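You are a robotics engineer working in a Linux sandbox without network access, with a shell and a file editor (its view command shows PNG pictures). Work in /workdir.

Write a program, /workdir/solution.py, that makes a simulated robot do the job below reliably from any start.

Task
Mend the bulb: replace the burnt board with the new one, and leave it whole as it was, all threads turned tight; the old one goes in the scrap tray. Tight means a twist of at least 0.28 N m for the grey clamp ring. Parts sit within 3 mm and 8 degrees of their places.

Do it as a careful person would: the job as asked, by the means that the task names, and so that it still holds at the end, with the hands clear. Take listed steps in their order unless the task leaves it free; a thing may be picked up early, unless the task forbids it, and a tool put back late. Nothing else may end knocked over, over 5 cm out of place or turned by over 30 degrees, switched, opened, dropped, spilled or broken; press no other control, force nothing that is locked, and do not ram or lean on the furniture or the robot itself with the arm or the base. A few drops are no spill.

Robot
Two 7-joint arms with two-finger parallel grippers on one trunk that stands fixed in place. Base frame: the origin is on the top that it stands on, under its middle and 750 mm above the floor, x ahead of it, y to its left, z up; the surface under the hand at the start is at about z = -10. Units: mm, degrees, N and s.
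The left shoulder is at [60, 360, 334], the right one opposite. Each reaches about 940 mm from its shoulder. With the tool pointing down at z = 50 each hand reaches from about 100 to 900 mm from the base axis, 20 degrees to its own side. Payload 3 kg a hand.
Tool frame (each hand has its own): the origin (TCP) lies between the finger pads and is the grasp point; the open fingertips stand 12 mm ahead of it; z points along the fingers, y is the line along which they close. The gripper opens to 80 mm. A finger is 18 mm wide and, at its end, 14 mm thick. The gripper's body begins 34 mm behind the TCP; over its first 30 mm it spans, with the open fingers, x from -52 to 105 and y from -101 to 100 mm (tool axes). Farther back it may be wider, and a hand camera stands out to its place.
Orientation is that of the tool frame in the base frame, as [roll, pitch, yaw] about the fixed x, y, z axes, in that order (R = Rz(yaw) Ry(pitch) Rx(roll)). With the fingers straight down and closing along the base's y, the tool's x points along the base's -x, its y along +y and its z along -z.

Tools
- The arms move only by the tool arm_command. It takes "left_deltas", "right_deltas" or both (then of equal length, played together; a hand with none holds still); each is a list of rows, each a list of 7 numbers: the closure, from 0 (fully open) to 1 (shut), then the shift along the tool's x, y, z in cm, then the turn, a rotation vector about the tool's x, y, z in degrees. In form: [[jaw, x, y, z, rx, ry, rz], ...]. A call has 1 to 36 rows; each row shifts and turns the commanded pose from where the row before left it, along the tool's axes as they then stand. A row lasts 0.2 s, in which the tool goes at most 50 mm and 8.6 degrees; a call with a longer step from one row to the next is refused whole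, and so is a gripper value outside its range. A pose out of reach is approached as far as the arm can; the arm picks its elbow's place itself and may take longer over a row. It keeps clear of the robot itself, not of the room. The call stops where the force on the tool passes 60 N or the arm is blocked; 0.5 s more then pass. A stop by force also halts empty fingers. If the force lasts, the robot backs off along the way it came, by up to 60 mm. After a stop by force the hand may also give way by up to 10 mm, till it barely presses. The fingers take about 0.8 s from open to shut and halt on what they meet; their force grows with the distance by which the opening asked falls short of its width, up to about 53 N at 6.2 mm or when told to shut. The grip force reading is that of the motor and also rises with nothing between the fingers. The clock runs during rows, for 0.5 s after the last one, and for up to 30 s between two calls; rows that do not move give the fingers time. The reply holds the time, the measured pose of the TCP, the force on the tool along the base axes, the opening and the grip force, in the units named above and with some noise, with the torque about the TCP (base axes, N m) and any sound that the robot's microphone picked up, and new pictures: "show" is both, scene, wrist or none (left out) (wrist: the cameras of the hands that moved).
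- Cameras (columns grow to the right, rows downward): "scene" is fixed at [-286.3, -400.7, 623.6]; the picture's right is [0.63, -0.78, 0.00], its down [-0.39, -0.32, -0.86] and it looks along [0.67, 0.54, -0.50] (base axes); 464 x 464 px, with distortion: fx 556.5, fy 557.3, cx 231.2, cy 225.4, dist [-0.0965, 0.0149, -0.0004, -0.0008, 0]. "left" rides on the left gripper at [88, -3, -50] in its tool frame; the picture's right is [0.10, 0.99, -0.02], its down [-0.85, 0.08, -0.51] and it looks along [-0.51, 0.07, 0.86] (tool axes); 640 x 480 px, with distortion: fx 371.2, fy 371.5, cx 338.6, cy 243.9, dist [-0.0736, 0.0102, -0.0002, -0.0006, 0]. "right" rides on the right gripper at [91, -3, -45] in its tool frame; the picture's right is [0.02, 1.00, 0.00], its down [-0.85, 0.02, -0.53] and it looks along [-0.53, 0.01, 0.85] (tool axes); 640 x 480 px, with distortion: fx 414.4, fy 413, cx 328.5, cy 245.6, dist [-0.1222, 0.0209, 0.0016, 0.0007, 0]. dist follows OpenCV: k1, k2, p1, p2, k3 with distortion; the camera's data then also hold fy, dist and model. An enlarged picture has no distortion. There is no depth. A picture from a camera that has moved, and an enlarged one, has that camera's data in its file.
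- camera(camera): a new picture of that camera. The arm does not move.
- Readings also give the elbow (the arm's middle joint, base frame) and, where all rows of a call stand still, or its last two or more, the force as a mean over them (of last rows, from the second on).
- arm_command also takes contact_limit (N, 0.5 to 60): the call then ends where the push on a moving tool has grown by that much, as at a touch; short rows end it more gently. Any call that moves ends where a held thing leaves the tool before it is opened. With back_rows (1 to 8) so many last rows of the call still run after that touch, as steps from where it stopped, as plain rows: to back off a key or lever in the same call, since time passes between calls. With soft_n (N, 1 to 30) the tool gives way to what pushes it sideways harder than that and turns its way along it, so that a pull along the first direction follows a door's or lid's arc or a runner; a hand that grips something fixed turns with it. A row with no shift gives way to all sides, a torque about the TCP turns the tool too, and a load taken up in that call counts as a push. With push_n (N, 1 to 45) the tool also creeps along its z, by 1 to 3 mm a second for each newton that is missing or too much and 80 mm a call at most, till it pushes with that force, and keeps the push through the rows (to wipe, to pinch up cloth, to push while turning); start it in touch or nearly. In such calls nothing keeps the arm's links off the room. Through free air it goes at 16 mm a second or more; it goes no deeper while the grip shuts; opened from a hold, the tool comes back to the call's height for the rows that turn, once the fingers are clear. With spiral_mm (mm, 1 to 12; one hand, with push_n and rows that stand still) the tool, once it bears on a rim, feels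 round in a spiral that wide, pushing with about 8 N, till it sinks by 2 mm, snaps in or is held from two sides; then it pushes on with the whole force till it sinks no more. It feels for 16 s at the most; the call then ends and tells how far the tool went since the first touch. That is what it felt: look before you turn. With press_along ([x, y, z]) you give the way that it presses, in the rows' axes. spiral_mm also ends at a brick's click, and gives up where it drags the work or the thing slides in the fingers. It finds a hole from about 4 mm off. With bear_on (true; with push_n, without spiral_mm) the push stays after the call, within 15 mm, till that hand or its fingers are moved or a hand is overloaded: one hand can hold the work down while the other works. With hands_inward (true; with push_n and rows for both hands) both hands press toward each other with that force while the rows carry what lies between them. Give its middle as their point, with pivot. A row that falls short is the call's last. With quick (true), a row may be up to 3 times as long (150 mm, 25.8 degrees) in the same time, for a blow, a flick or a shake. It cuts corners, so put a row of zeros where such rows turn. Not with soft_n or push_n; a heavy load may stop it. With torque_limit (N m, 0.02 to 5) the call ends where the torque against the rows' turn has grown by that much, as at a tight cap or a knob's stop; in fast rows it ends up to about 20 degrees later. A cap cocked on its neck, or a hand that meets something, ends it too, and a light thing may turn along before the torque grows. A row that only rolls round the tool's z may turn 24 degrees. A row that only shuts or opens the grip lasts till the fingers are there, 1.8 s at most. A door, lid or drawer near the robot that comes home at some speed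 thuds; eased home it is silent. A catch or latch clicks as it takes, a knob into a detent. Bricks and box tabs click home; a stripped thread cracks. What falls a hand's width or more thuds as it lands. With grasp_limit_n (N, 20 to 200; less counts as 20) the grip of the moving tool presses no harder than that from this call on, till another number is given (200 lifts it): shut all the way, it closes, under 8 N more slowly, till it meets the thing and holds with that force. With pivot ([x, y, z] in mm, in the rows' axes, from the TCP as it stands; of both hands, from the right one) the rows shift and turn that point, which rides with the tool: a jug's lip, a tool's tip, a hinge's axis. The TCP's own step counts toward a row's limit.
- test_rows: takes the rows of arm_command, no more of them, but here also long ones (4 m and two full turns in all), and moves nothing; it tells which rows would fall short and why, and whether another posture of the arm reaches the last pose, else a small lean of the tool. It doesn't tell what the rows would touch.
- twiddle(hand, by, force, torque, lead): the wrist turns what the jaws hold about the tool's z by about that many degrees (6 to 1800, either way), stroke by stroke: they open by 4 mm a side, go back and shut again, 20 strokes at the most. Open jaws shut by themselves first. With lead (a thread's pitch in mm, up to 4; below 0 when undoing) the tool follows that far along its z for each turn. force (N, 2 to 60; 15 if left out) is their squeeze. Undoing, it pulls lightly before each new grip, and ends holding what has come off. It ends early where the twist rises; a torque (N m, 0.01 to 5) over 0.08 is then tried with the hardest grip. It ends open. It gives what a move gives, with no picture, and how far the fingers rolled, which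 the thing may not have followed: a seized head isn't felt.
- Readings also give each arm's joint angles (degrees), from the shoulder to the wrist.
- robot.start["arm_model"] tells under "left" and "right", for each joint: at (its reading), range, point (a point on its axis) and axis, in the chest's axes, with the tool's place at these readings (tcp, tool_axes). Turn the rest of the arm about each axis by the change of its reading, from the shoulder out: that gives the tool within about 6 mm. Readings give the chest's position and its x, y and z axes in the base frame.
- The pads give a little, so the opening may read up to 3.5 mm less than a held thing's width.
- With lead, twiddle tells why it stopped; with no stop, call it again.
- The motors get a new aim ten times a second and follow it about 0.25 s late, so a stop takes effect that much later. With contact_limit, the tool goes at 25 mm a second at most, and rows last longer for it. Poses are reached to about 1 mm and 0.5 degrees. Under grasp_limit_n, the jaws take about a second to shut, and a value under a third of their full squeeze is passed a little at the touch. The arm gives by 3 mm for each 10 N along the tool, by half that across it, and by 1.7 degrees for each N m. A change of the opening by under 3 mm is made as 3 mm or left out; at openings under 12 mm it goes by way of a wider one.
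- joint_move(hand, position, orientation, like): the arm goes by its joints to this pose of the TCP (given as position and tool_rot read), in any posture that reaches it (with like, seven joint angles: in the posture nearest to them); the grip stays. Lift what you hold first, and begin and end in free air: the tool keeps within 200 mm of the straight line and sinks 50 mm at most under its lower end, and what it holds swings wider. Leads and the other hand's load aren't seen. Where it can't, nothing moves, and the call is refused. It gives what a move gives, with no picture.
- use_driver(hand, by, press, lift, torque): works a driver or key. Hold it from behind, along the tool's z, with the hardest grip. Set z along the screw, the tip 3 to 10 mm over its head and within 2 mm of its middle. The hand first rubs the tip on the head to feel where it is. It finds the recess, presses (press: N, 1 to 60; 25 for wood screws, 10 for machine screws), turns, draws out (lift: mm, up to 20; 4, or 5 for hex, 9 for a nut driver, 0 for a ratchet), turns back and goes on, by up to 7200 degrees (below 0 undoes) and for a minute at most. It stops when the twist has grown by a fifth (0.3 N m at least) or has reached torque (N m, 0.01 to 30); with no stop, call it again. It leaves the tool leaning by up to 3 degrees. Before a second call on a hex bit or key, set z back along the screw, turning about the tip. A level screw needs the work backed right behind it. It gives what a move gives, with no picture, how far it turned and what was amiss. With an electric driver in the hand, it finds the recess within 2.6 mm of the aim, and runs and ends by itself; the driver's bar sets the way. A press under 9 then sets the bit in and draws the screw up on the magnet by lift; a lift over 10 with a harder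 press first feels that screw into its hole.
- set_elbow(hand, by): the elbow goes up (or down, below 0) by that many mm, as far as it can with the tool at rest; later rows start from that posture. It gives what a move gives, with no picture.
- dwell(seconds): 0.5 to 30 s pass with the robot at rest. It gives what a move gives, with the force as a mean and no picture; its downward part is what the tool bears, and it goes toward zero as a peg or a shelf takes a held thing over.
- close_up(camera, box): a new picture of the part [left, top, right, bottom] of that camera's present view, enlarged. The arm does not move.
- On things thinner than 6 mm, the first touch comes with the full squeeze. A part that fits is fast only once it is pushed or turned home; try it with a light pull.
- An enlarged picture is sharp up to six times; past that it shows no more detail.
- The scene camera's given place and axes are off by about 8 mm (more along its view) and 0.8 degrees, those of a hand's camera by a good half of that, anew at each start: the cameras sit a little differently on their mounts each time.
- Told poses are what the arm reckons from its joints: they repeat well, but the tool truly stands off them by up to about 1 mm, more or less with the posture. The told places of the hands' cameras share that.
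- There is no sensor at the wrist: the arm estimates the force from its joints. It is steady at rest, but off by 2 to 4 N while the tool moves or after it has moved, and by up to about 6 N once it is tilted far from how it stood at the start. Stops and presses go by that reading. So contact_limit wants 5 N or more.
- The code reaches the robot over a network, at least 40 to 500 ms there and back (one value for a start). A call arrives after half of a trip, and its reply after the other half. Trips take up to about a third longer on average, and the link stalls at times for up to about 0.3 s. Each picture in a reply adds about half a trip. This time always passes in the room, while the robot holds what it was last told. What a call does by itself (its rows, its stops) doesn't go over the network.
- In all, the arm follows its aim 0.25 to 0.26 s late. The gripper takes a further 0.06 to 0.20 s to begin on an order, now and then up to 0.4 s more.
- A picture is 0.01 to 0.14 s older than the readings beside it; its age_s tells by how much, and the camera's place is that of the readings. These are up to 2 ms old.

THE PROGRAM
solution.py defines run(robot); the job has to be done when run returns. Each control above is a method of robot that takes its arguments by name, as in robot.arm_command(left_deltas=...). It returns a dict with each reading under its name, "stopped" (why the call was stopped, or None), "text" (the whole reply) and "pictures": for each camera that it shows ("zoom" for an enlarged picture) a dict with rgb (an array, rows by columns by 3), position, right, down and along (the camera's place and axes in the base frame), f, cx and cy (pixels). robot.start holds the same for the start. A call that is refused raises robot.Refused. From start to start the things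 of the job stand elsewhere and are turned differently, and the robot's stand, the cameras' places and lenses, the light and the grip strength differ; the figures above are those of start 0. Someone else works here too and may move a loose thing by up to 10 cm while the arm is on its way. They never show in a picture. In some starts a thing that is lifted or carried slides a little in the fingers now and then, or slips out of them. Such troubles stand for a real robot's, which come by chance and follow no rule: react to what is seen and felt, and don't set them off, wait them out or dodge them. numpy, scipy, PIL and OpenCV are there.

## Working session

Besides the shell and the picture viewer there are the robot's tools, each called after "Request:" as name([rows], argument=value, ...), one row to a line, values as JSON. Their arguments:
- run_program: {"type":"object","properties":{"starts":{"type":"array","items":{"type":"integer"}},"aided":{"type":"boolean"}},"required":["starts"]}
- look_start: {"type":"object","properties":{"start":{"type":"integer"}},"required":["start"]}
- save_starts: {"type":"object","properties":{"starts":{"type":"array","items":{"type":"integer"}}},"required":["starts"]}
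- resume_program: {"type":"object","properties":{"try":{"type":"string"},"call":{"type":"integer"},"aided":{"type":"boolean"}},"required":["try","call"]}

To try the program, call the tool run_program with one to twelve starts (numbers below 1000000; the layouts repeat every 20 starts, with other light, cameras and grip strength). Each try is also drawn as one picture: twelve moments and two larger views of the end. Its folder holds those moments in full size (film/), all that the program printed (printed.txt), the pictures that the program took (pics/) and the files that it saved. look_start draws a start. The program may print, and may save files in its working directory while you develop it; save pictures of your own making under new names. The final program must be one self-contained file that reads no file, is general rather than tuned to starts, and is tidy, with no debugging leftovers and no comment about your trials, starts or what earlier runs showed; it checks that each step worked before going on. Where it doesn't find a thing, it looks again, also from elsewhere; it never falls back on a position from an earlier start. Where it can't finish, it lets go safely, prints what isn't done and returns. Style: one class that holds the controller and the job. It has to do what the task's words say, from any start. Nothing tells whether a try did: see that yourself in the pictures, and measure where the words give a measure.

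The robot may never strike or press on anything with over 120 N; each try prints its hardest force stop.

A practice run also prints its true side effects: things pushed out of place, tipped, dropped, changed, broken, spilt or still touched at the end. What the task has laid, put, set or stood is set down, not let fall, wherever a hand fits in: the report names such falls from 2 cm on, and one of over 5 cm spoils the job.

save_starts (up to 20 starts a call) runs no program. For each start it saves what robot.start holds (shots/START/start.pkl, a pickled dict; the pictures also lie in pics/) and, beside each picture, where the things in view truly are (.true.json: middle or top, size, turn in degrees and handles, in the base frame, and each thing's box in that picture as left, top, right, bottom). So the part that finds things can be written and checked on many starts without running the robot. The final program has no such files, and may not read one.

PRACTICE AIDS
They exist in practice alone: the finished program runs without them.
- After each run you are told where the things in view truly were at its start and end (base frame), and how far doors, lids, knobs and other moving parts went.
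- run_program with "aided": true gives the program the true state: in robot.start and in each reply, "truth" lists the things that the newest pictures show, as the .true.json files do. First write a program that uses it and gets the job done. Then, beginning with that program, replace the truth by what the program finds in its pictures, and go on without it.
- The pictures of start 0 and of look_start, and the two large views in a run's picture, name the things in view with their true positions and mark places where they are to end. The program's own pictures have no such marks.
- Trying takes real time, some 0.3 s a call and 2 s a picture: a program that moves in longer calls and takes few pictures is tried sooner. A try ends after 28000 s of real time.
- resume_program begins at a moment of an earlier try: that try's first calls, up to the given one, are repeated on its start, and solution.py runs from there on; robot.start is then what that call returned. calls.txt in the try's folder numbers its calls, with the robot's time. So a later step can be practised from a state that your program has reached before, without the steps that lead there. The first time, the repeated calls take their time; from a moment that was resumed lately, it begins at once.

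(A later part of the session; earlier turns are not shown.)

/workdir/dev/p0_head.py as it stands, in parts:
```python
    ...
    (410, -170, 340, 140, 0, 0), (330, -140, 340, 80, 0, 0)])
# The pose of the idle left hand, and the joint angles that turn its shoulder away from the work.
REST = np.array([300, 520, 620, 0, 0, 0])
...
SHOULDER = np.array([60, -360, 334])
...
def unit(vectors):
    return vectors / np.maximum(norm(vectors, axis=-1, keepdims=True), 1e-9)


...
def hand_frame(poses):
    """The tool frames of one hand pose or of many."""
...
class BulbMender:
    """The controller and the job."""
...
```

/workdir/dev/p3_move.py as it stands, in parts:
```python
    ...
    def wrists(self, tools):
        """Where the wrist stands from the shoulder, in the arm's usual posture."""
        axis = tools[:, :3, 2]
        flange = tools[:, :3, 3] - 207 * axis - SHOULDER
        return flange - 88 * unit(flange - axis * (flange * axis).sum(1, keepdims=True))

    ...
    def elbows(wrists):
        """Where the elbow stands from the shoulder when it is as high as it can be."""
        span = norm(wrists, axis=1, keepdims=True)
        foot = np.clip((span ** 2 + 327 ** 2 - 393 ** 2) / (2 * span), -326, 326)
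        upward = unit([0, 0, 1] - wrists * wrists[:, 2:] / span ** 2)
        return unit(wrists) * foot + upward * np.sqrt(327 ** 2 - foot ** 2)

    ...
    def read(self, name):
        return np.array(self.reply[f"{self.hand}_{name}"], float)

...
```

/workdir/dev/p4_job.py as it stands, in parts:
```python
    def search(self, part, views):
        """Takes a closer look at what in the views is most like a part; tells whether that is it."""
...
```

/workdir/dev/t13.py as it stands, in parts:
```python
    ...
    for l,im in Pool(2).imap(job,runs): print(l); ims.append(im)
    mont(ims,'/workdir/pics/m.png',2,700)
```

View /workdir/runs/037_start71/film.png

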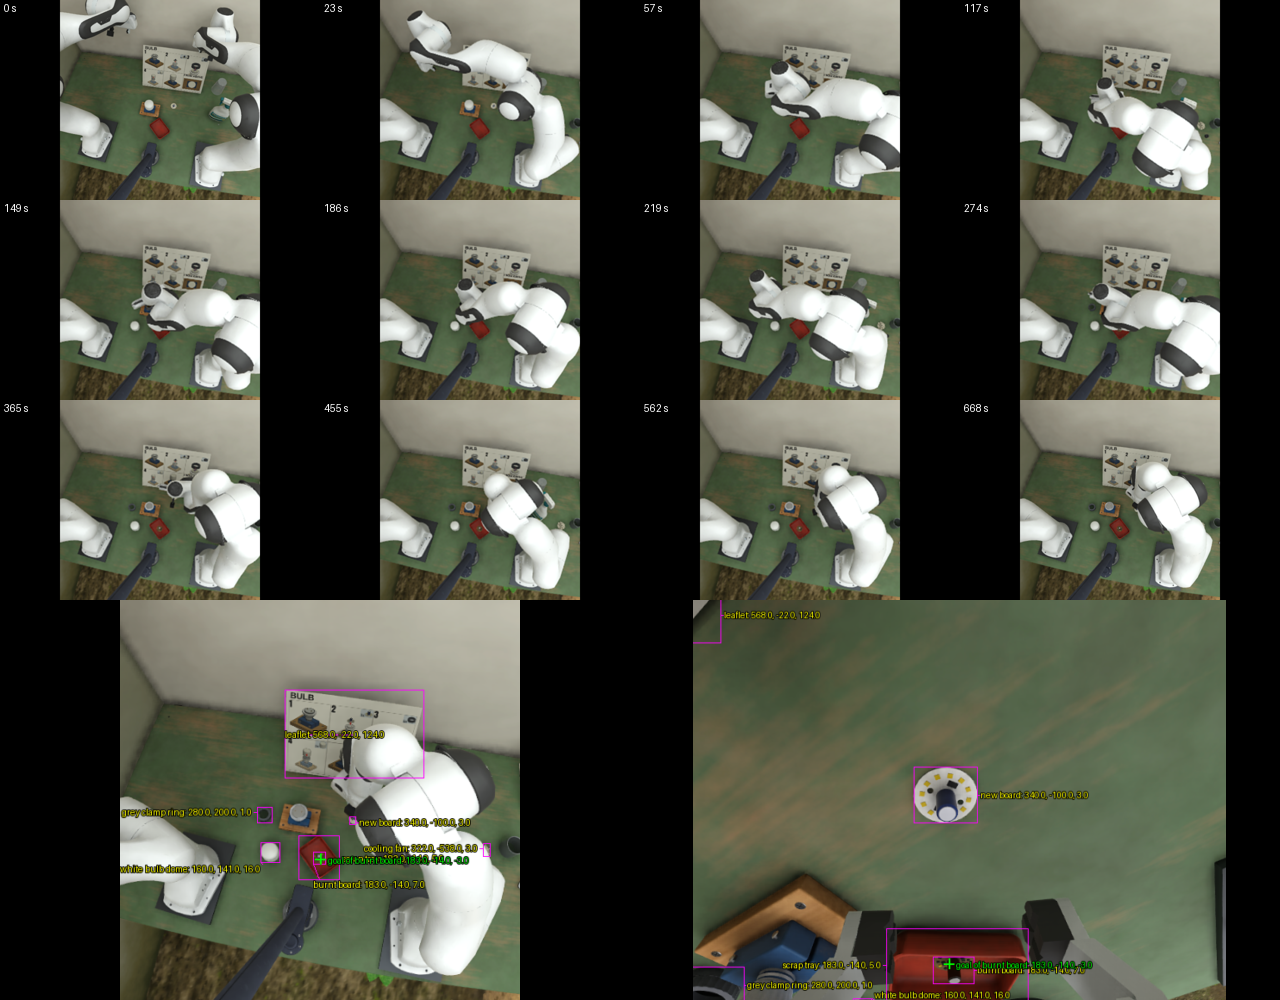

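```bash
cd /workdir/dev; cat off.py; cat fk.py; cat wrap.py | head -150
```

```text
from util import *
import time
def build(files=('p0_head.py','p1_vision.py','p2_find.py','p3_move.py','p4_job.py')):
    ns={}; exec(compile(''.join(open('/workdir/dev/'+f).read() for f in files if os.path.exists('/workdir/dev/'+f)),'sol','exec'),ns); return ns
NS=build(); globals().update({k:v for k,v in NS.items() if not k.startswith('__')})
def pose6(p):
    if len(p['pose'])==6: return p['pose']
    r,pi,y=Rotation.from_matrix(p['pose'][1]).as_euler('xyz',degrees=True); return np.r_[p['pose'][0],y-180,-pi,r-180]
def setup(run,n=11,fresh=False):
    m=BulbMender.__new__(BulbMender); m.mount=np.eye(4); ps=load(run+'/*')
    mk=lambda p:m.make_view(p,pose6(p),p['width'])
    vs=[mk(p) for p in ps if not p['name'].endswith('_z')][:n]; m.learn_colours(vs); f=f'/workdir/runs/{run}/cal.pk'
    if os.path.exists(f) and not fresh: m.mount,m.table=pickle.load(open(f,'rb'))[:2]
    else: m.table=-8.; m.calibrate(vs); m.find_bulb(vs); pickle.dump((m.mount,m.table),open(f,'wb'))
    vs=[mk(p) for p in ps]
    for v,p in zip(vs,ps): v.name=p['name']; v.truth=p.get('truth'); v.tag=p['name'].split('/')[1].split('_',1)[1]
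    return m,vs
def tr(v,key): return [t for k,t in v.truth.items() if key in k][0]
def draw(m,v,tubes,place,crop=True,w=480):
    f=m.edges(v,np.array(tubes,float),place,0.5); im=v.rgb[:,:,::-1].copy()
    if not len(f): return im
    u=m.project(v,f[:,:3]); c=(u.max(0)+u.min(0))/2; r=max(np.ptp(u,axis=0)*[1,4/3])*0.6; s=w/2/r
    im=cv2.warpAffine(im,np.array([[s,0,w/2-s*c[0]],[0,s,w*3/8-s*c[1]]]),(w,w*3//4))
    for q,d in zip((u-c)*s+[w/2,w*3/8],f[:,6]): cv2.circle(im,tuple(np.rint(q*4).astype(int)),5,(0,255,0) if abs(d)<.6 else (0,0,255),-1,cv2.LINE_AA,2)
    return im
RUNS=sorted((r.split('/')[-1] for r in glob.glob('/workdir/runs/01[678]*')),key=lambda r:r[-2:])
def parts(m):
    m.dome=m.make_part('dome',DOME,'milky',28,58); m.ring=m.make_part('ring',RING,'grey',17,50); m.new=m.make_part('new board',BOARD,'new',22,11.5); m.old=m.make_part('burnt',BOARD,'burnt',22,11.5)
import functools
@functools.cache
def wear(run):
    m=BulbMender.__new__(BulbMender); m.mount=np.eye(4); m.learn_colours([m.make_view(p,p['pose'],p['width']) for p in load(run+'/0[01]*')[:11]]); return m.wear
def restore(pat):
    """mender state and view as saved by the dev wrapper"""
    out=[]
    for p in load(pat):
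        m=BulbMender.__new__(BulbMender); m.__dict__.update(p['state']); m.held=None; m.wear=wear(p['name'].split('/')[0])
        if m.bulb is not None:
            parts(m); m.parts=[m.dome,m.ring,m.old,m.new]
            for x,k in ((m.dome,'dome'),(m.ring,'clamp ring'),(m.old,'burnt board'),(m.new,'new board')):
                x.place=p['places'].get(k); x.name=k
                if p['held']==k: m.held=x
        v=m.make_view(p,p['pose'],p['width']); v.name=p['name']; v.truth=p['truth']; v.p=p; out.append((m,v))
    return out
def mapped(run,pat):
    """state at the view `pat`, with the obstacle map rebuilt"""
    R=restore(run+'/0[01]*'); m,v=restore(run+'/'+pat)[0]; m.parts=[m.dome,m.ring,m.old,m.new]
    m.empty=np.zeros(MAP_CELLS+(MAP_LAYERS,),bool); m.hand='right'; m.reply={'left_joint angles':REST_JOINTS,'right_grip_width':v.p['width']}; m.retries=0; m.chance=np.random.default_rng(0); m.aim=v.p['pose']
    now=m.new.place; m.new.place=None; m.carve([w for _,w in R[:11]]); m.chart(); m.new.place=R[18][0].new.place; m.carve([w for _,w in R[11:14]]); m.chart(); m.new.place=now
    return m,v,[w for _,w in R]
def mapim(m,marks=()):
    h=(m.solid*np.arange(1,MAP_LAYERS+1)).max(2); im=cv2.applyColorMap((np.sqrt(h/62)*255).astype(np.uint8),cv2.COLORMAP_TURBO); im[h==0]=0; im=cv2.resize(im,None,fx=4,fy=4,interpolation=cv2.INTER_NEAREST)
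    for p in [x.place[:2,3] for x in m.parts if x.place is not None]+list(marks): c=((np.array(p)-MAP_CORNER)/CELL*4+2).astype(int); cv2.circle(im,(c[1],c[0]),16,(255,255,255),1)
    return im[::-1,::-1].copy()
from off import *
import re
S=pickle.load(open('/workdir/shots/0/start.pkl','rb')); AM=S['arm_model']
def fk(q,h='right'):
    M=AM[h]; T=frame([0,0,334.1]); P=[]
    for a,a0,p,ax in zip(q,M['at'],M['point'],M['axis']):
        P.append(transform(T,p)); T=T@frame(p,np.array(ax)*(a-a0))@frame(-np.array(p))
    return np.array(P+[transform(T,M['tcp'])])
def swivel(q):
    P=fk(q); w=unit(P[4]-P[0]); e=P[3]-P[0]; e=unit(e-w*(e@w)); up=unit(np.array([0,0,1])-w*w[2]); return np.degrees(np.arctan2(e@np.cross(up,w),e@up)),P[3]
if __name__=='__main__':
  for run in sys.argv[1:]:
    o=[]
    for l in open(f'/workdir/runs/{run}/log.txt'):
        g=re.search(r' q (\[[^]]*\])',l)
        if g: q=eval(g[1])
        if l.startswith('APPROACH') and 'failed' not in l: s,e=swivel(q); t=fk(q)[-1]; o.append('%s(%d,%d)sw%d q1=%d'%(l.split()[1][:4],t[0],t[1],s,q[0]))
    print(run,'; '.join(o))


# ---- development wrapper
import pickle as _pk, time as _tm, contextlib as _cl, traceback as _tb, sys as _sys
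np.set_printoptions(precision=1, suppress=True, linewidth=200)
_FAULTS=[('remove_dome',8),('remove_ring',15),('scrap_old_board',25),('fit_new_board',20),('fit_new_board',-22),('fit_ring',-45),('fit_dome',-40),('scrap_old_board',70),('remove_dome',60),('fit_new_board',-4)]
class _Spy:
    def __init__(s, robot): s.r=robot; s.start=robot.start; s.Refused=robot.Refused; s.T={}; s.n=0; s.m=None; k=int(__import__('re').findall(r'start(\d+)',__import__('os').getcwd()+'start0')[0]); s.fault=_FAULTS[(k-1000)//20%10] if 1000<=k<2000 else None; s.upd(robot.start)
    def upd(s, r):
        for t in r.get('truth') or []:
            if 'centre' in t: s.T[t['name']]=t
    def __getattr__(s, name):
        def call(**kw):
            if name=='arm_command' and s.fault and s.m.held is not None and s.m.step==s.fault[0] and s.m.lifted is not None:
                rows=kw['right_deltas']; T=hand_frame(s.m.aim)
                for j,row in enumerate(rows):
                    n=int(norm(row[1:4])*2)+1
                    for i in range(1,n+1):
                        part=[row[0]]+[x*i/n for x in row[1:]]; P=T@frame(np.multiply(part[1:4],10),part[4:])
                        d=norm(P[:2,3]-s.m.lifted[:2]) if s.fault[1]>=0 else -norm(P[:2,3]-s.m.bulb[:2,3])
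                        if d>=s.fault[1]:
                            s.fault=None; print('FAULT at',P[:3,3]); call(right_deltas=rows[:j]+[part]); call(right_deltas=[[max(1-(s.m.held_width+14)/80,0),0,0,0,0,0,0]])
                            return dict(call(right_deltas=[[1,0,0,0,0,0,0]]),stopped='the held thing left the tool')
                    T=P
            try: r=getattr(s.r,name)(**kw)
            except s.Refused as x: s.n+=1; print('REFUSED',name,x); raise
            s.n+=1; s.upd(r); h=s.m.hand
            if name=='arm_command':
                known=('clock','left_','right_','chest','pictures','right joints','left joints')
                print(f"   #{s.n} t{r['clock']} n{len(kw[h+'_deltas'])}",r[h+'_position'],r[h+'_tool_rot'],'F',r[h+'_contact_force'],'Mz',r[h+'_moment'][2],'w',r[h+'_grip_width'],r[h+'_grip_force'],'q',[int(a) for a in r[h+'_joint angles']],*[k[:7]+str(v) for k,v in kw.items() if 'delt' not in k],*[t[:170] for t in r['text'].split('\n') if not t.startswith(known)])
            elif name in('set_elbow','joint_move'): print(f'   #{s.n}',name,kw.get('by'),s.m.reply[kw['hand']+'_elbow'],'->',r[kw['hand']+'_elbow'],r[kw['hand']+'_position'],r[kw['hand']+'_grip_width'],r[kw['hand']+'_grip_force'],'q',[int(a) for a in r[kw['hand']+'_joint angles']],r['clock']-s.m.reply['clock'],r['stopped'])
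            elif name=='test_rows' and 'every row' not in r['text']: print(f'   #{s.n} test',r['text'][:200].replace('\n',' '))
            return r
        return call
def _pl(P): return None if P is None else f'{P[:3,3]} ax{np.degrees(P[:3,2])} yaw{heading(P[:3,0]):.1f}'
class Dev(BulbMender):
    k=0; lifted=None; step=None
    def lift_off(s,part):
        s.lifted=None; BulbMender.lift_off(s,part); s.lifted=s.aim[:3].copy()
    def true(s,part):
        for k,t in s.robot.T.items():
            if part.name in k: return f"TRUE {t['centre'][:2]} {t['foot_top_z']} tilt{t['tilt']} yaw{t['yaw']}"
        return ''
    def make_view(s,p,pose,width):
        s.k+=1; f=_sys._getframe(2); tag=f.f_code.co_name
        if tag=='look_around': tag=f.f_back.f_code.co_name
        q=dict(p,truth=dict(s.robot.T),pose=pose,width=width,call=s.robot.n,state={k:getattr(s,k) for k in('mount','table','size','bulb','seat','tray','tray_half','plate','white','table_tone','in_hand')},held=s.held and s.held.name,places={x.name:x.place for x in(s.dome,s.ring,s.old,s.new) if x})
        _pk.dump(q,open(f"{s.k:03d}_{tag}{'' if 'dist' in p else '_z'}.pkl",'wb')); return BulbMender.make_view(s,p,pose,width)
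    def attempt(s,step):
        s.step=step.__name__; print('STEP',step.__name__,'call',s.robot.n); r=BulbMender.attempt(s,step)
        if step.__name__ in('survey','measure_ring','measure_pins') and r: print('BULB',_pl(s.bulb),'size %.3f table %.1f'%(s.size,s.table),'seat',_pl(s.seat),'mount',s.mount[:3,3],s.true(s.dome) if step.__name__=='survey' else '')
        return r
    def confirm(s,part):
        b=part.place; r=BulbMender.confirm(s,part); print('CONFIRM',s.k,part.name,_pl(part.place),'was',b[:3,3],'sup %.2f'%s.sup,s.true(part)); return r
    def fit(s,*a,**k):
        r=BulbMender.fit(s,*a,**k); s.sup=max(r[2],s.sup if getattr(s,'supk',0)==s.k else 0); s.supk=s.k; return r
    def inspect_held(s):
        b=s.in_hand; r=BulbMender.inspect_held(s); print('HELD',s.k,s.held.name,r,_pl(s.in_hand),'was',_pl(b),'world',_pl(hand_frame(s.measured())@s.in_hand),'sup %.2f'%s.sup,s.true(s.held)); return r
    def recognise(s,part,views,c):
        r=BulbMender.recognise(s,part,views,c); print('far' if _sys._getframe(1).f_code.co_name!='search' else 'NEAR','RECOGNISE',s.k,part.name,c,_pl(r[0]),'q %.2f'%r[1],s.true(part)); return r
    def approach(s,poses,merits,lift=0):
        t=_tm.time(); n=np.isfinite(merits).sum()
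        try: p=BulbMender.approach(s,poses,merits,lift)
        except RuntimeError: print('APPROACH failed',n,'of',len(poses),_sys._getframe(1).f_code.co_name); raise
        print('APPROACH',_sys._getframe(1).f_code.co_name,p,f'{n}/{len(poses)} clear %.0f slack %.0f'%(s.clearance(s.aim[None],s.width())[0],s.slack(p[None])[0])); return p
    def search_route(s,ends,margin):
        t=_tm.process_time(); r=BulbMender.search_route(s,ends,margin); print('SEARCH',ends[0],ends[1],margin,r and len(r),'%.1fs'%(_tm.process_time()-t)); return r
    def lower(s,pose):
        r=BulbMender.lower(s,pose); print('LOWER %.1f'%r); return r
    def tighten_ring(s,*a):
        r=BulbMender.tighten_ring(s,*a); print('TWIST %.2f'%r); return r
def run(robot):
    t=_tm.time()
    with open('log.txt','w',buffering=1) as f, _cl.redirect_stdout(f):
        spy=_Spy(robot); spy.m=Dev(spy)
        try: spy.m.mend()
        except Exception: print('CRASH',_tb.format_exc()[-900:].replace('\n','|'))
    L=[l[:900 if l.startswith('CRASH') else 110].strip() for l in open('log.txt') if l.startswith(('Mishap','Not done','The bulb','CRASH','While'))]
    L=[l[:50] if l.startswith('Not') else 'OK' if l.startswith('The bulb') else l.replace('Mishap: ','') for l in L]; L=[l+(' x%d'%L.count(l))*(L.count(l)>1) for l in dict.fromkeys(L)]
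    print(' / '.join(L[:5]+L[5:][-1:]),'real %d s'%(_tm.time()-t)); open('cwd.txt','w').write(__import__('os').getcwd())
```

```bash
cd /workdir/dev; cat p2_find.py; grep -n "passed its limit" -B12 -A12 ../runs/037_start67/log.txt | cut -c1-260
```

```text
    # ------------------------------------------------------------------ finding things

    @staticmethod
    def peaks(score, least, count):
        """The indices of the highest separate peaks of a score over the map."""
        found = np.argwhere((score == ndimage.maximum_filter(score, 11)) & (score > least))
        return sorted(map(tuple, found), key=lambda cell: -score[cell])[:count]

    def find_bulb(self, views):
        """A white dome over a blue vice: sets the bulb's frame and size, the table's height and the plate's frame."""
        white, blue = self.share(views, "white", self.layer(105)), self.share(views, "blue", self.layer(32))
        score = (cv2.blur(white, (7, 7)) - cv2.blur(white, (25, 25))) * cv2.blur(blue, (13, 13))
        fits = []
        for cell, size in product(self.peaks(score, 0.01, 3), (0.9, 0.95, 1.0, 1.05, 1.1)):
            guess = frame(self.layer(FLANGE_HEIGHT * size)[cell])
            place, growth, support = self.fit(views, np.multiply(HEAD, size), guess, [8, 8, 8, 0, 0, 0, 0.05], reach=6)
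            fits.append((support, size * growth, place))
        support, self.size, self.bulb = max(fits, key=lambda fit: fit[0], default=(0, 1.0, None))
        if support < 0.55:
            return False
        self.table = self.bulb[2, 3] - FLANGE_HEIGHT * self.size
        rim = np.clip(circle(100, 10, np.arange(0, 360, 4)), [-64, -44, 0], [64, 44, 10]) * self.size
        plates = [frame([*self.bulb[:2, 3], self.table], [0, 0, yaw]) for yaw in range(0, 180, 2)]
        self.plate = min(plates, key=lambda plate: self.share(views, "green", transform(plate, rim)).sum())
        return True

    def find_tray(self, views):
        """The red tray: sets its frame and its half length and width."""
        labels, count = ndimage.label(self.share(views, "red", self.layer(20)) > 0.6)
        for label in range(1, count + 1):
            cells = self.layer(0)[labels == label][:, :2].astype(np.float32)
            middle, sides, yaw = cv2.minAreaRect(cells)
            if 60 < min(sides) and 85 < max(sides) < 170 and len(cells) * CELL ** 2 > 0.8 * np.prod(sides):
                self.tray = frame([*middle, self.table], [0, 0, yaw])
                self.tray_half = np.array(sides) / 2 + 1
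                return True
        return False

    def sightings(self, part, views):
        """Places where something of a part's colour and size lies."""
        heights = np.arange(5, 200, 10)
        points = np.stack([self.layer(height) for height in heights], 2)
        share = ndimage.grey_closing(self.share(views, part.colour, points) ** 2, (7, 7, 1))
        share[(self.own_room(self.layer(0)) < 5)[..., None] | (self.job_room(points, part) < 1)] = 0
        span, rise = 2 * int(part.radius * 0.8 / CELL) + 1, int(part.radius / 5) + 1
        inner = ndimage.uniform_filter(share, (span, span, 1))
        around = ndimage.uniform_filter(share, (2 * span + 3, 2 * span + 3, 1))
        score = inner * (inner - np.maximum(around, np.roll(inner, -rise, 2)))
        aside = norm(points[..., :2] - self.bulb[:2, 3], axis=-1)
        score[(heights > np.where(aside < 60, 130, 30)) | (aside < 35) & (heights < 75)] = 0
        score[ndimage.binary_erosion(self.solid[:, :, 16], iterations=3)] = 0
        score *= (score > 0.02) * np.exp(-norm(points[..., :2] - part.last_seen[:2], axis=-1) / 600)
        anywhere = self.peaks(score, 0, 7 + 2 * self.retries)
        on_bare_table = self.peaks(score * ~self.solid[:, :, :1], 0, 4 + self.retries)
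        return [points[cell] for cell in dict.fromkeys(anywhere + on_bare_table)]

    def recognise(self, part, views, centre):
        """How a part lies near a point, on whichever face, and how well that fits the views."""
        views = sorted((view for view in views if self.sample(view, centre)[0]),
                       key=lambda view: norm(view.told[:3, 3] - centre))[:5]
        if len(views) < 2:
            return frame(centre), 0.0
        cube = centre + np.moveaxis(np.mgrid[-28:29, -28:29, -28:29], 0, -1) * 2.5
        room = np.minimum(self.job_room(cube, part), cube[..., 2] - self.table)
        hull = ndimage.gaussian_filter(self.share(views, part.colour, cube) ** 2 * (room > -3), 0.8)
        floor = max((cube[28, 28, :, 2] - room[28, 28])[abs(room[28, 28]) < 1.5], default=self.table)
        tilts = [(tilt, yaw) for tilt in range(0, 181, 15)
                 for yaw in np.linspace(0, 360, 1 + int(23 * np.sin(np.radians(tilt))), endpoint=False)]
        turns = Rotation.from_rotvec([circle(tilt, 0, yaw) for tilt, yaw in tilts], degrees=True)
        skins = np.einsum("nij,pj->npi", turns.as_matrix(), part.skin - part.middle)
        guesses = [frame([*centre[:2] + shift, floor]) for shift in product((-7, 0, 7), repeat=2)]
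        for resting in (True, False):
            middles = np.outer(self.table - centre[2] - skins[..., 2].min(1), [0, 0, resting])
            moves = np.r_[np.zeros((1, 3)), np.eye(3), -np.eye(3)] * [1, 1, not resting]
            for step in (16, 8, 8, 4, 4, 4, 2, 2, 2, 1, 1):
                options = middles[:, None] + step * moves
                cells = np.moveaxis(options[:, :, None] + skins[:, None], -1, 0) / 2.5 + 28
                cover = ndimage.map_coordinates(hull, cells, order=1).mean(-1)
                middles = options[np.arange(len(tilts)), cover.argmax(1)]
            guesses += [frame(centre + middles[i], turns[i].as_rotvec(degrees=True)) @ frame(-part.middle)
                        for i in {0, len(tilts) - 1, *np.argsort(-cover.max(1))[:6]}]
        best = max((self.judge(part, views, guess) for guess in guesses), key=lambda verdict: verdict[2])
        flips = [best[0], best[0] @ frame(2 * part.middle, [180, 0, 0])]
        return max([best] + [self.judge(part, views, guess) for guess in flips], key=lambda verdict: verdict[2])[:2]

    def judge(self, part, views, guess):
        """Fits a part from a guess; gives its place, its likeness, and that weighted by the edges explained."""
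        place, _, support = self.fit(views, part.tubes, guess, [5, 5, 3, 6, 6, 6, 0], reach=3)
        skin = transform(place, part.skin)
        hover = min(skin[:, 2].min() - self.table, self.job_room(skin, part).min())
        likeness = support * self.cover(part, views, place) ** 0.5 * np.interp(hover, [-6, -4, 6, 10], [0, 1, 1, 0.7])
        offsets, contrasts = np.concatenate([self.edges(view, part.tubes, place, 0.5) for view in views]).T[6:]
        return place, likeness, likeness ** 2 * np.minimum(contrasts[abs(offsets) < 0.6], 0.6).sum()

    def cover(self, part, views, place):
        """The share of a part so placed that shows its colour."""
        skin = transform(place, part.middle + 0.92 * (part.skin - part.middle))
        seen = np.concatenate([self.sample(view, skin, self.masks(view)[part.colour]) for view in views], 1)
        return seen.all(0).sum() / max(seen[0].sum(), 20)

    def yellow_spots(self, view, place, radius):
        """The rays to small yellow things near a frame, and where they cross its x-y plane."""
        eye = self.eye(view)
        yellow = (view.log[..., :2] + [0, 0.25]).min(-1) - view.log[..., 2]
        disc = circle(np.arange(6, 18.1, 0.5)[:, None], 0, np.arange(0, 360, 3))
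        visible, tones = self.sample(view, transform(place, disc), yellow)
        plain, peak = np.percentile(tones[visible], [50, 99.5]) if visible.any() else (0, 1)
        least = np.clip(plain, -0.1, 0.25) + np.clip(0.45 * (peak - plain), 0.15, 0.55)
        _, _, stats, pixels = cv2.connectedComponentsWithStats((yellow > least).astype(np.uint8))
        rays = self.rays(view, np.nan_to_num(pixels)) @ eye[:3, :3].T
        depths = (place[:3, 3] - eye[:3, 3]) @ place[:3, 2] / (rays @ place[:3, 2])
        areas = stats[:, cv2.CC_STAT_AREA] * (depths / view.lens[0, 0]) ** 2 * (rays @ eye[:3, 2]) ** 3
        spots = transform(inv(place), eye[:3, 3] + rays * depths[:, None])[:, :2]
        keep = (areas > 2.5) & (areas < 25) & (norm(spots, axis=1) < radius)
        return rays[keep], spots[keep]

    def fit_leds(self, view, guess, spread, axes=np.eye(3)):
        """The new board's place from its ring of LEDs, with x through its holes; None if not there."""
        leds = circle(LED_RADIUS, 2.0, np.arange(15, 360, 30)) * self.size
        rays, spots = self.yellow_spots(view, guess @ frame([0, 0, leds[0, 2]]), 32)
        spots, pattern = spots @ [1, 1j], leds[:, :2] @ [1, 1j]
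        best, place = 3.0, None
        for (a, b), other in product(combinations(spots, 2), pattern[[2, 3, 4, -2, -3, -4]]):
            turn = (b - a) / (other - pattern[0])
            middle = a - turn * pattern[0]
            merit = np.exp(-abs(middle + turn * pattern[:, None] - spots).min(1) ** 2 / 2).sum()
            if merit > best and abs(abs(turn) - 1) < 0.15:
                best, place = merit, guess @ frame([middle.real, middle.imag, 0], [0, 0, np.angle(turn, deg=True)])
        if place is None:
            return None

        def placed(change):
            change = (change * spread).reshape(2, 3) @ axes.T
            return frame(place[:3, 3] + change[0], change[1]) @ frame(-place[:3, 3]) @ place

        def misses(change):
            lines = transform(placed(change), leds) - self.eye(view)[:3, 3]
            return np.cross(lines[:, None], rays)

        change = np.zeros(6)
        for tolerance in (3.0, 1.2, 0.5):
            pairs = norm(misses(change), axis=-1) < tolerance
            if pairs.sum() < 4:
                return None
            change = least_squares(lambda x: np.r_[misses(x)[pairs].ravel() / 0.1, x], change, loss="soft_l1").x
        options = [placed(change) @ frame(turn=[0, 0, spin]) for spin in range(0, 180, 30)]
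        return max(options, key=lambda option: self.chip_match(view, option) + 8 * abs(option[:3, 0] @ guess[:3, 0]))

    def chip_match(self, view, place):
        """How well a board so placed has its black chips and its holes where the view shows them."""
        x, y = np.mgrid[-13:13.1:0.5, -13:13.1:0.5].reshape(2, -1)
        chips, holes = (abs(x) < 2.7) & (abs(abs(y) - 10) < 1.7), np.hypot(abs(x) - PIN_RADIUS, y) < 1.8
        points = np.c_[x, y, 1.5 + chips] * self.size
        eye = transform(inv(place), self.eye(view)[:3, 3])
        sight = points[:, None] + unit(eye - points)[:, None] * np.arange(40)[:, None]
        visible, level = self.sample(view, transform(place, points), view.log[..., 0])
        visible &= tube_distance(self.new.tubes[1:], sight).min(1) > 0.6
        if not visible.any():
            return 0.0
        dark = np.clip((np.percentile(level[visible], 70) - level - 0.5) * 3, -1, 1)
        return dark[visible & chips].sum() + np.maximum(dark[visible & holes], 0).sum()

    def find_pins(self, views):
        """The frame of the board's seat, with x through the two pins; None if they are not seen."""
        level = self.bulb @ frame([0, 0, (SEAT_HEIGHT + 4) * self.size])
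        sights, first = [], None
        for view in views:
            rays, spots = self.yellow_spots(view, level, (PIN_RADIUS + 4) * self.size)
            if len(spots) == 2:
                first = spots[0] if first is None else first
                sights.append((self.eye(view)[:3, 3], rays[np.argsort(spots @ first)]))
        if len(sights) < 2:
            return None
        pins = []
        for side in (0, 1):
            across = [(np.eye(3) - np.outer(rays[side], rays[side]), eye) for eye, rays in sights]
            pins.append(np.linalg.solve(sum(a for a, _ in across), sum(a @ eye for a, eye in across)))
        line, middle = pins[1] - pins[0], np.mean(pins, 0)
        if abs(norm(line) - 2 * PIN_RADIUS * self.size) > 2:
            return None
        return frame([*middle[:2], self.bulb[2, 3] + SEAT_HEIGHT * self.size],
                     [0, 0, np.degrees(np.arctan2(line[1], line[0]))])

    # ------------------------------------------------------------------ the room

    def carve(self, views):
        """Marks as empty all space through which the views show the table; the rest may be solid."""
        for view in views:
            cells = np.argwhere(~self.empty)
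            points = cells * CELL + [*MAP_CORNER, self.table + CELL]
            self.empty[tuple(cells.T)] = np.all(self.sample(view, points, self.masks(view)["table"]), 0)
        standing = np.logical_and.accumulate(~self.empty, 2)
        self.solid = ndimage.maximum_filter(standing, (15, 15, 1)) & ~self.empty

    def chart(self):
        """Takes the robot and the things of the job out of the map; works out the distance to the rest."""
        cells = self.layer(0)
        ahead, aside = cells[..., 0], abs(cells[..., 1])
        self.empty[(ahead < 90) | (ahead < 185) & (aside > 220)] = True
        self.empty[norm(cells[..., :2] - self.bulb[:2, 3], axis=-1) < 88 * self.size] = True
        self.empty[(abs(transform(inv(self.tray), cells)[..., :2]) < self.tray_half + 18).all(-1), :24] = True
        if self.new.place is not None:
            self.empty[norm(cells[..., :2] - self.new.place[:2, 3], axis=-1) < 36, :16] = True
        self.carve([])
        # A rod too thin to be seen may stand up from the top of a thing.
        tops = self.solid.sum(2)
        tops *= (tops == ndimage.maximum_filter(tops, 11)) & (tops >= 11)
        self.solid |= np.arange(self.solid.shape[2]) < 2 * ndimage.maximum_filter(tops, 5)[..., None]
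        self.distances = ndimage.distance_transform_edt(~self.solid, CELL).astype(np.float32)

101-   #112 t196.5 n1 [364.0, 65.3, 99.5] [179.8, 0.0, -60.0] F [-0.3, 0.0, 0.4] Mz -0.08 w 66.1 0.1 q [-85, -24, 142, 131, 28, 32, -85] grasp_l200
102-   #113 t198.8 n9 [363.9, 65.3, 99.7] [-180.0, 0.1, 179.9] F [0.3, -0.6, 0.3] Mz 0.0 w 66.1 0.0 q [-65, -36, 122, 129, 49, 40, 21]
103-   #114 t200.3 n1 [363.9, 65.3, 99.6] [-180.0, 0.1, 179.9] F [0.1, -0.6, 0.3] Mz 0.02 w 51.8 64.5 q [-65, -36, 122, 129, 49, 40, 21] grasp_l200
104-   #115 t202.7 n9 [363.8, 65.1, 103.1] [180.0, 0.1, -60.1] F [-0.5, -0.5, -0.7] Mz -0.08 w 51.8 64.1 q [-85, -24, 141, 131, 28, 32, -85]
105-   #116 t205.0 n9 [363.9, 64.9, 119.5] [180.0, 0.1, -60.2] F [-0.7, 0.4, -0.9] Mz -0.22 w 51.8 64.1 q [-83, -21, 139, 132, 26, 33, -83]
106-   #117 t206.4 n4 [363.4, 64.9, 145.3] [180.0, 0.1, -60.2] F [-0.7, -1.5, 0.0] Mz -0.06 w 51.8 64.1 q [-80, -18, 135, 132, 21, 36, -80]
107-   #119 t209.1 n9 [399.7, -60.2, 144.9] [180.0, 0.1, -120.2] F [-0.9, -0.3, 0.6] Mz 0.03 w 51.7 63.6 q [-70, -9, 114, 146, 17, 31, -30]
108-   #120 t214.2 n23 [399.9, -60.2, 39.4] [179.9, 0.1, -120.1] F [-0.5, -1.1, -0.7] Mz 0.1 w 51.7 62.9 q [-93, -28, 142, 141, 49, 22, -54] contact14
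109-   #121 set_elbow 19.236483686342353 [121.1, -153.1, 579.0] -> [167.1, -193.9, 594.9] [399.9, -60.2, 39.5] 51.7 63.3 q [-115, -23, 161, 143, 27, 16, -38] 1.4000000000000057 None
110-APPROACH park [400.  -60.    8.2  60.   -0.1   0. ] 758/7412 clear 27 slack 109
111-   #122 t216.5 n2 [399.9, -60.3, 39.5] [-180.0, 0.1, -120.1] F [-0.8, -0.5, -1.4] Mz -0.07 w 51.7 63.1 q [-114, -23, 161, 143, 27, 16, -38]
112-   #123 t218.1 n5 [400.3, -60.1, 20.6] [179.9, 0.1, -120.1] F [-0.7, -1.1, -0.2] Mz 0.07 w 51.7 63.2 q [-111, -27, 159, 141, 37, 15, -45] contact9
113:   #124 t220.5 n16 [400.7, -59.5, 10.6] [179.9, 0.2, -120.1] F [-0.1, -1.0, 0.2] Mz -0.01 w 51.7 63.4 q [-101, -31, 151, 139, 51, 18, -56] contact6 stops so far: 1, the hardest at 60 N stopped in row 10 (right hand): the force on the tool passed its limit 
114:Mishap: the arm did not get there: stopped in row 10 (right hand): the force on the tool passed its limit at 60 N (the readings are from after the stop); the commanded pose is now the measured one
115-   #125 set_elbow 16.231245896237624 [143.9, -143.8, 564.1] -> [150.1, -148.2, 565.8] [400.6, -59.6, 10.6] 51.7 63.2 q [-103, -31, 153, 139, 49, 17, -54] 1.0999999999999943 None
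116-   #127 t223.1 n4 [399.9, -60.3, 38.6] [179.9, 0.1, -120.1] F [-0.8, 0.5, -0.4] Mz -0.19 w 51.7 63.7 q [-96, -27, 145, 141, 46, 21, -51] stops so far: 1, the hardest at 60 N
117-   #128 set_elbow 16.236483686342353 [129.9, -160.0, 582.0] -> [168.1, -194.1, 593.8] [399.9, -60.3, 38.3] 51.7 63.3 q [-115, -23, 161, 143, 27, 15, -38] 1.200000000000017 None
118-APPROACH park [400.  -60.    8.2  60.   -0.1   0. ] 758/7412 clear 27 slack 109
119-   #129 t225.3 n2 [399.9, -60.4, 38.2] [-180.0, 0.1, -120.1] F [-0.7, -0.5, 1.1] Mz -0.06 w 51.7 63.1 q [-115, -23, 161, 143, 27, 16, -38] stops so far: 1, the hardest at 60 N
120-   #130 t226.8 n5 [399.9, -60.7, 20.3] [179.9, 0.1, -120.1] F [-0.5, -0.3, 0.5] Mz 0.09 w 51.7 63.5 q [-112, -27, 160, 141, 36, 15, -45] contact9 stops so far: 1, the hardest at 60 N
121-   #131 t229.2 n16 [399.9, -59.4, 10.6] [179.9, 0.1, -120.1] F [0.0, -0.3, 2.0] Mz 0.04 w 51.7 63.4 q [-102, -31, 152, 139, 50, 18, -55] contact6 stops so far: 1, the hardest at 60 N stopped in row 9 (right hand): the force on the tool changed by as much a
122-LOWER 2.3
123-   #132 t230.3 n1 [399.8, -59.8, 10.5] [179.9, 0.1, -120.1] F [0.8, -0.4, 1.1] Mz -0.17 w 71.6 0.1 q [-102, -31, 152, 139, 50, 18, -55] grasp_l200 stops so far: 1, the hardest at 60 N
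124-   #133 t231.7 n4 [399.1, -60.4, 41.4] [179.9, 0.1, -120.1] F [0.3, -0.1, -1.5] Mz -0.09 w 71.6 0.2 q [-94, -27, 143, 141, 47, 22, -52] stops so far: 1, the hardest at 60 N
125-CONFIRM 22 clamp ring [398.8 -60.1  -6.7] ax[-0.1 -0.2 57.3] yaw-60.0 was [399.9 -59.4  -8.2] sup 0.96 TRUE [399.0, -61.0] [-8.0, 10.0] tilt0 yaw-153.0
126-   #135 t232.9 n1 [399.2, -60.4, 41.3] [179.9, 0.1, -120.1] F [0.4, 0.0, -1.5] Mz -0.09 w 79.7 0.1 q [-94, -27, 143, 141, 47, 22, -52] grasp_l200 stops so far: 1, the hardest at 60 N
```

```bash
cd /workdir/dev; grep -l "passed its limit" ../runs/0[23]*/log.txt; grep -c "leant" ../runs/0[23]*/log.txt | grep -v ":0"; cat > t15.py <<'E'
from fk import *
import collections
m=BulbMender.__new__(BulbMender)
D=[]
for f in sorted(glob.glob('/workdir/runs/03*/log.txt')):
    step=None
    for l in open(f):
        if l.startswith('STEP'): step=l.split()[1]
        g=re.search(r'#(\d+) t[\d.]+ n\d+ (\[[^]]*\]) (\[[^]]*\]).* q (\[[^]]*\])',l)
        if g and int(g[1])>4:
            p,r,q=eval(g[2]),eval(g[3]),eval(g[4]); D.append((f.split('/')[-2],step,int(g[1]),np.r_[p,r[2]-180,-r[1],r[0]-180],np.array(q)))
P=np.array([d[3] for d in D]); Q=np.array([d[4] for d in D]); pickle.dump(D,open('/tmp/D.pk','wb'))
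T=hand_frame(P); W=m.wrists(T); E=m.elbows(W); ax=T[:,:3,2]
fl=T[:,:3,3]-207*ax-SHOULDER; out=unit(fl-W); f=unit(W-E)
bend=np.degrees(np.arctan2((f*out).sum(1),(f*ax).sum(1)))
import matplotlib; matplotlib.use('Agg'); import matplotlib.pyplot as plt
fig,a=plt.subplots(1,3,figsize=(15,5)); a[0].plot(bend,Q[:,5],'.',ms=2); a[1].plot(bend,Q[:,4],'.',ms=2); a[2].hist(bend,60,log=True); [x.grid() for x in a]; plt.savefig('/workdir/pics/m.png',dpi=70)
print(len(D),'flips',collections.Counter(d[0] for d in D if d[4][5]<0))
print('shoulder',len(set(d[0] for d in D if abs(d[4][2])>100)),'of',len(set(d[0] for d in D)))
print(AM['right']['range'],AM['right']['at'])
E
python3 t15.py
```

```text
../runs/022_start10/log.txt
../runs/037_start67/log.txt
../runs/037_start71/log.txt:2Traceback (most recent call last):
  File "/workdir/dev/t15.py", line 16, in <module>
    import matplotlib; matplotlib.use('Agg'); import matplotlib.pyplot as plt
    ^^^^^^^^^^^^^^^^^
ModuleNotFoundError: No module named 'matplotlib'
```

```bash
cd /workdir/dev; python3 - <<'E'
s=open('t15.py').read()
a=s.index('import matplotlib'); b=s.index('print(len(D)')
s=s[:a]+'''for lo in range(-10,60,5):
    k=(bend>=lo)&(bend<lo+5)
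    if k.any(): print(lo,k.sum(),'q6',np.percentile(Q[k,5],[0,5,50,100]),'|q5|',np.percentile(abs(Q[k,4]),[0,50,95,100]),dict(collections.Counter(d[1] for d,x in zip(D,k) if x)) if lo<25 else '')
'''+s[b:]
open('t15.py','w').write(s)
E
python3 t15.py
```

```text
-10 9 q6 [-30. -30. -26. -24.] |q5| [16.  33.  42.6 43. ] {'fit_dome': 3, 'fit_ring': 6}
-5 5 q6 [-22. -22. -18. -16.] |q5| [21. 42. 44. 44.] {'fit_ring': 1, 'fit_dome': 2, 'fit_new_board': 2}
0 21 q6 [-23. -23. -10.  44.] |q5| [  4.  45. 109. 109.] {'survey': 2, 'remove_dome': 1, 'fit_ring': 10, 'fit_dome': 4, 'fit_new_board': 4}
5 35 q6 [-14.  -10.5  -2.   42. ] |q5| [  0.  49. 102. 107.] {'remove_ring': 2, 'fit_new_board': 6, 'fit_ring': 14, 'survey': 6, 'remove_dome': 2, 'fit_dome': 5}
10 171 q6 [-28. -25.   1.  39.] |q5| [  0.  47. 138. 146.] {'remove_ring': 19, 'scrap_old_board': 13, 'fit_ring': 22, 'fit_dome': 25, 'fit_new_board': 56, 'remove_dome': 32, 'survey': 4}
15 286 q6 [-31.   -28.75   6.5   40.  ] |q5| [  0.    34.   144.75 156.  ] {'remove_ring': 35, 'scrap_old_board': 36, 'survey': 3, 'remove_dome': 39, 'fit_new_board': 101, 'fit_ring': 30, 'fit_dome': 42}
20 283 q6 [-33. -26.  12.  37.] |q5| [  0.  21. 129. 164.] {'scrap_old_board': 39, 'fit_new_board': 105, 'survey': 13, 'remove_dome': 23, 'measure_pins': 4, 'fit_dome': 49, 'fit_ring': 25, 'remove_ring': 24, 'measure_ring': 1}
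25 349 q6 [-32.  13.  17.  41.] |q5| [  0.  24.  57. 152.] 
30 881 q6 [-32.  19.  23.  46.] |q5| [  0.  22.  50. 164.] 
35 1431 q6 [21. 24. 27. 48.] |q5| [ 0. 20. 44. 68.] 
40 1773 q6 [27. 28. 32. 74.] |q5| [ 0. 19. 44. 77.] 
45 1133 q6 [32. 33. 36. 78.] |q5| [ 0. 14. 42. 73.] 
50 773 q6 [37.  38.6 40.  73. ] |q5| [ 0. 10. 41. 69.] 
55 598 q6 [42. 43. 46. 88.] |q5| [ 0.  7. 38. 71.] 
9127 flips Counter({'037_start71': 126, '035_start55': 15, '037_start1113': 11, '037_start1132': 11, '036_start1009': 9, '037_start72': 4, '036_start62': 3, '036_start1070': 2, '036_start1132': 2, '036_start61': 2, '035_start56': 1})
shoulder 18 of 36
[[-164.0, 164.0], [-99.0, 99.0], [-164.0, 164.0], [6.0, 174.0], [-164.0, 164.0], [-33.0, 179.0], [-209.0, 119.0]] [15.51, -3.3, 5.52, 127.4, 0.37, 55.89, 20.82]
```

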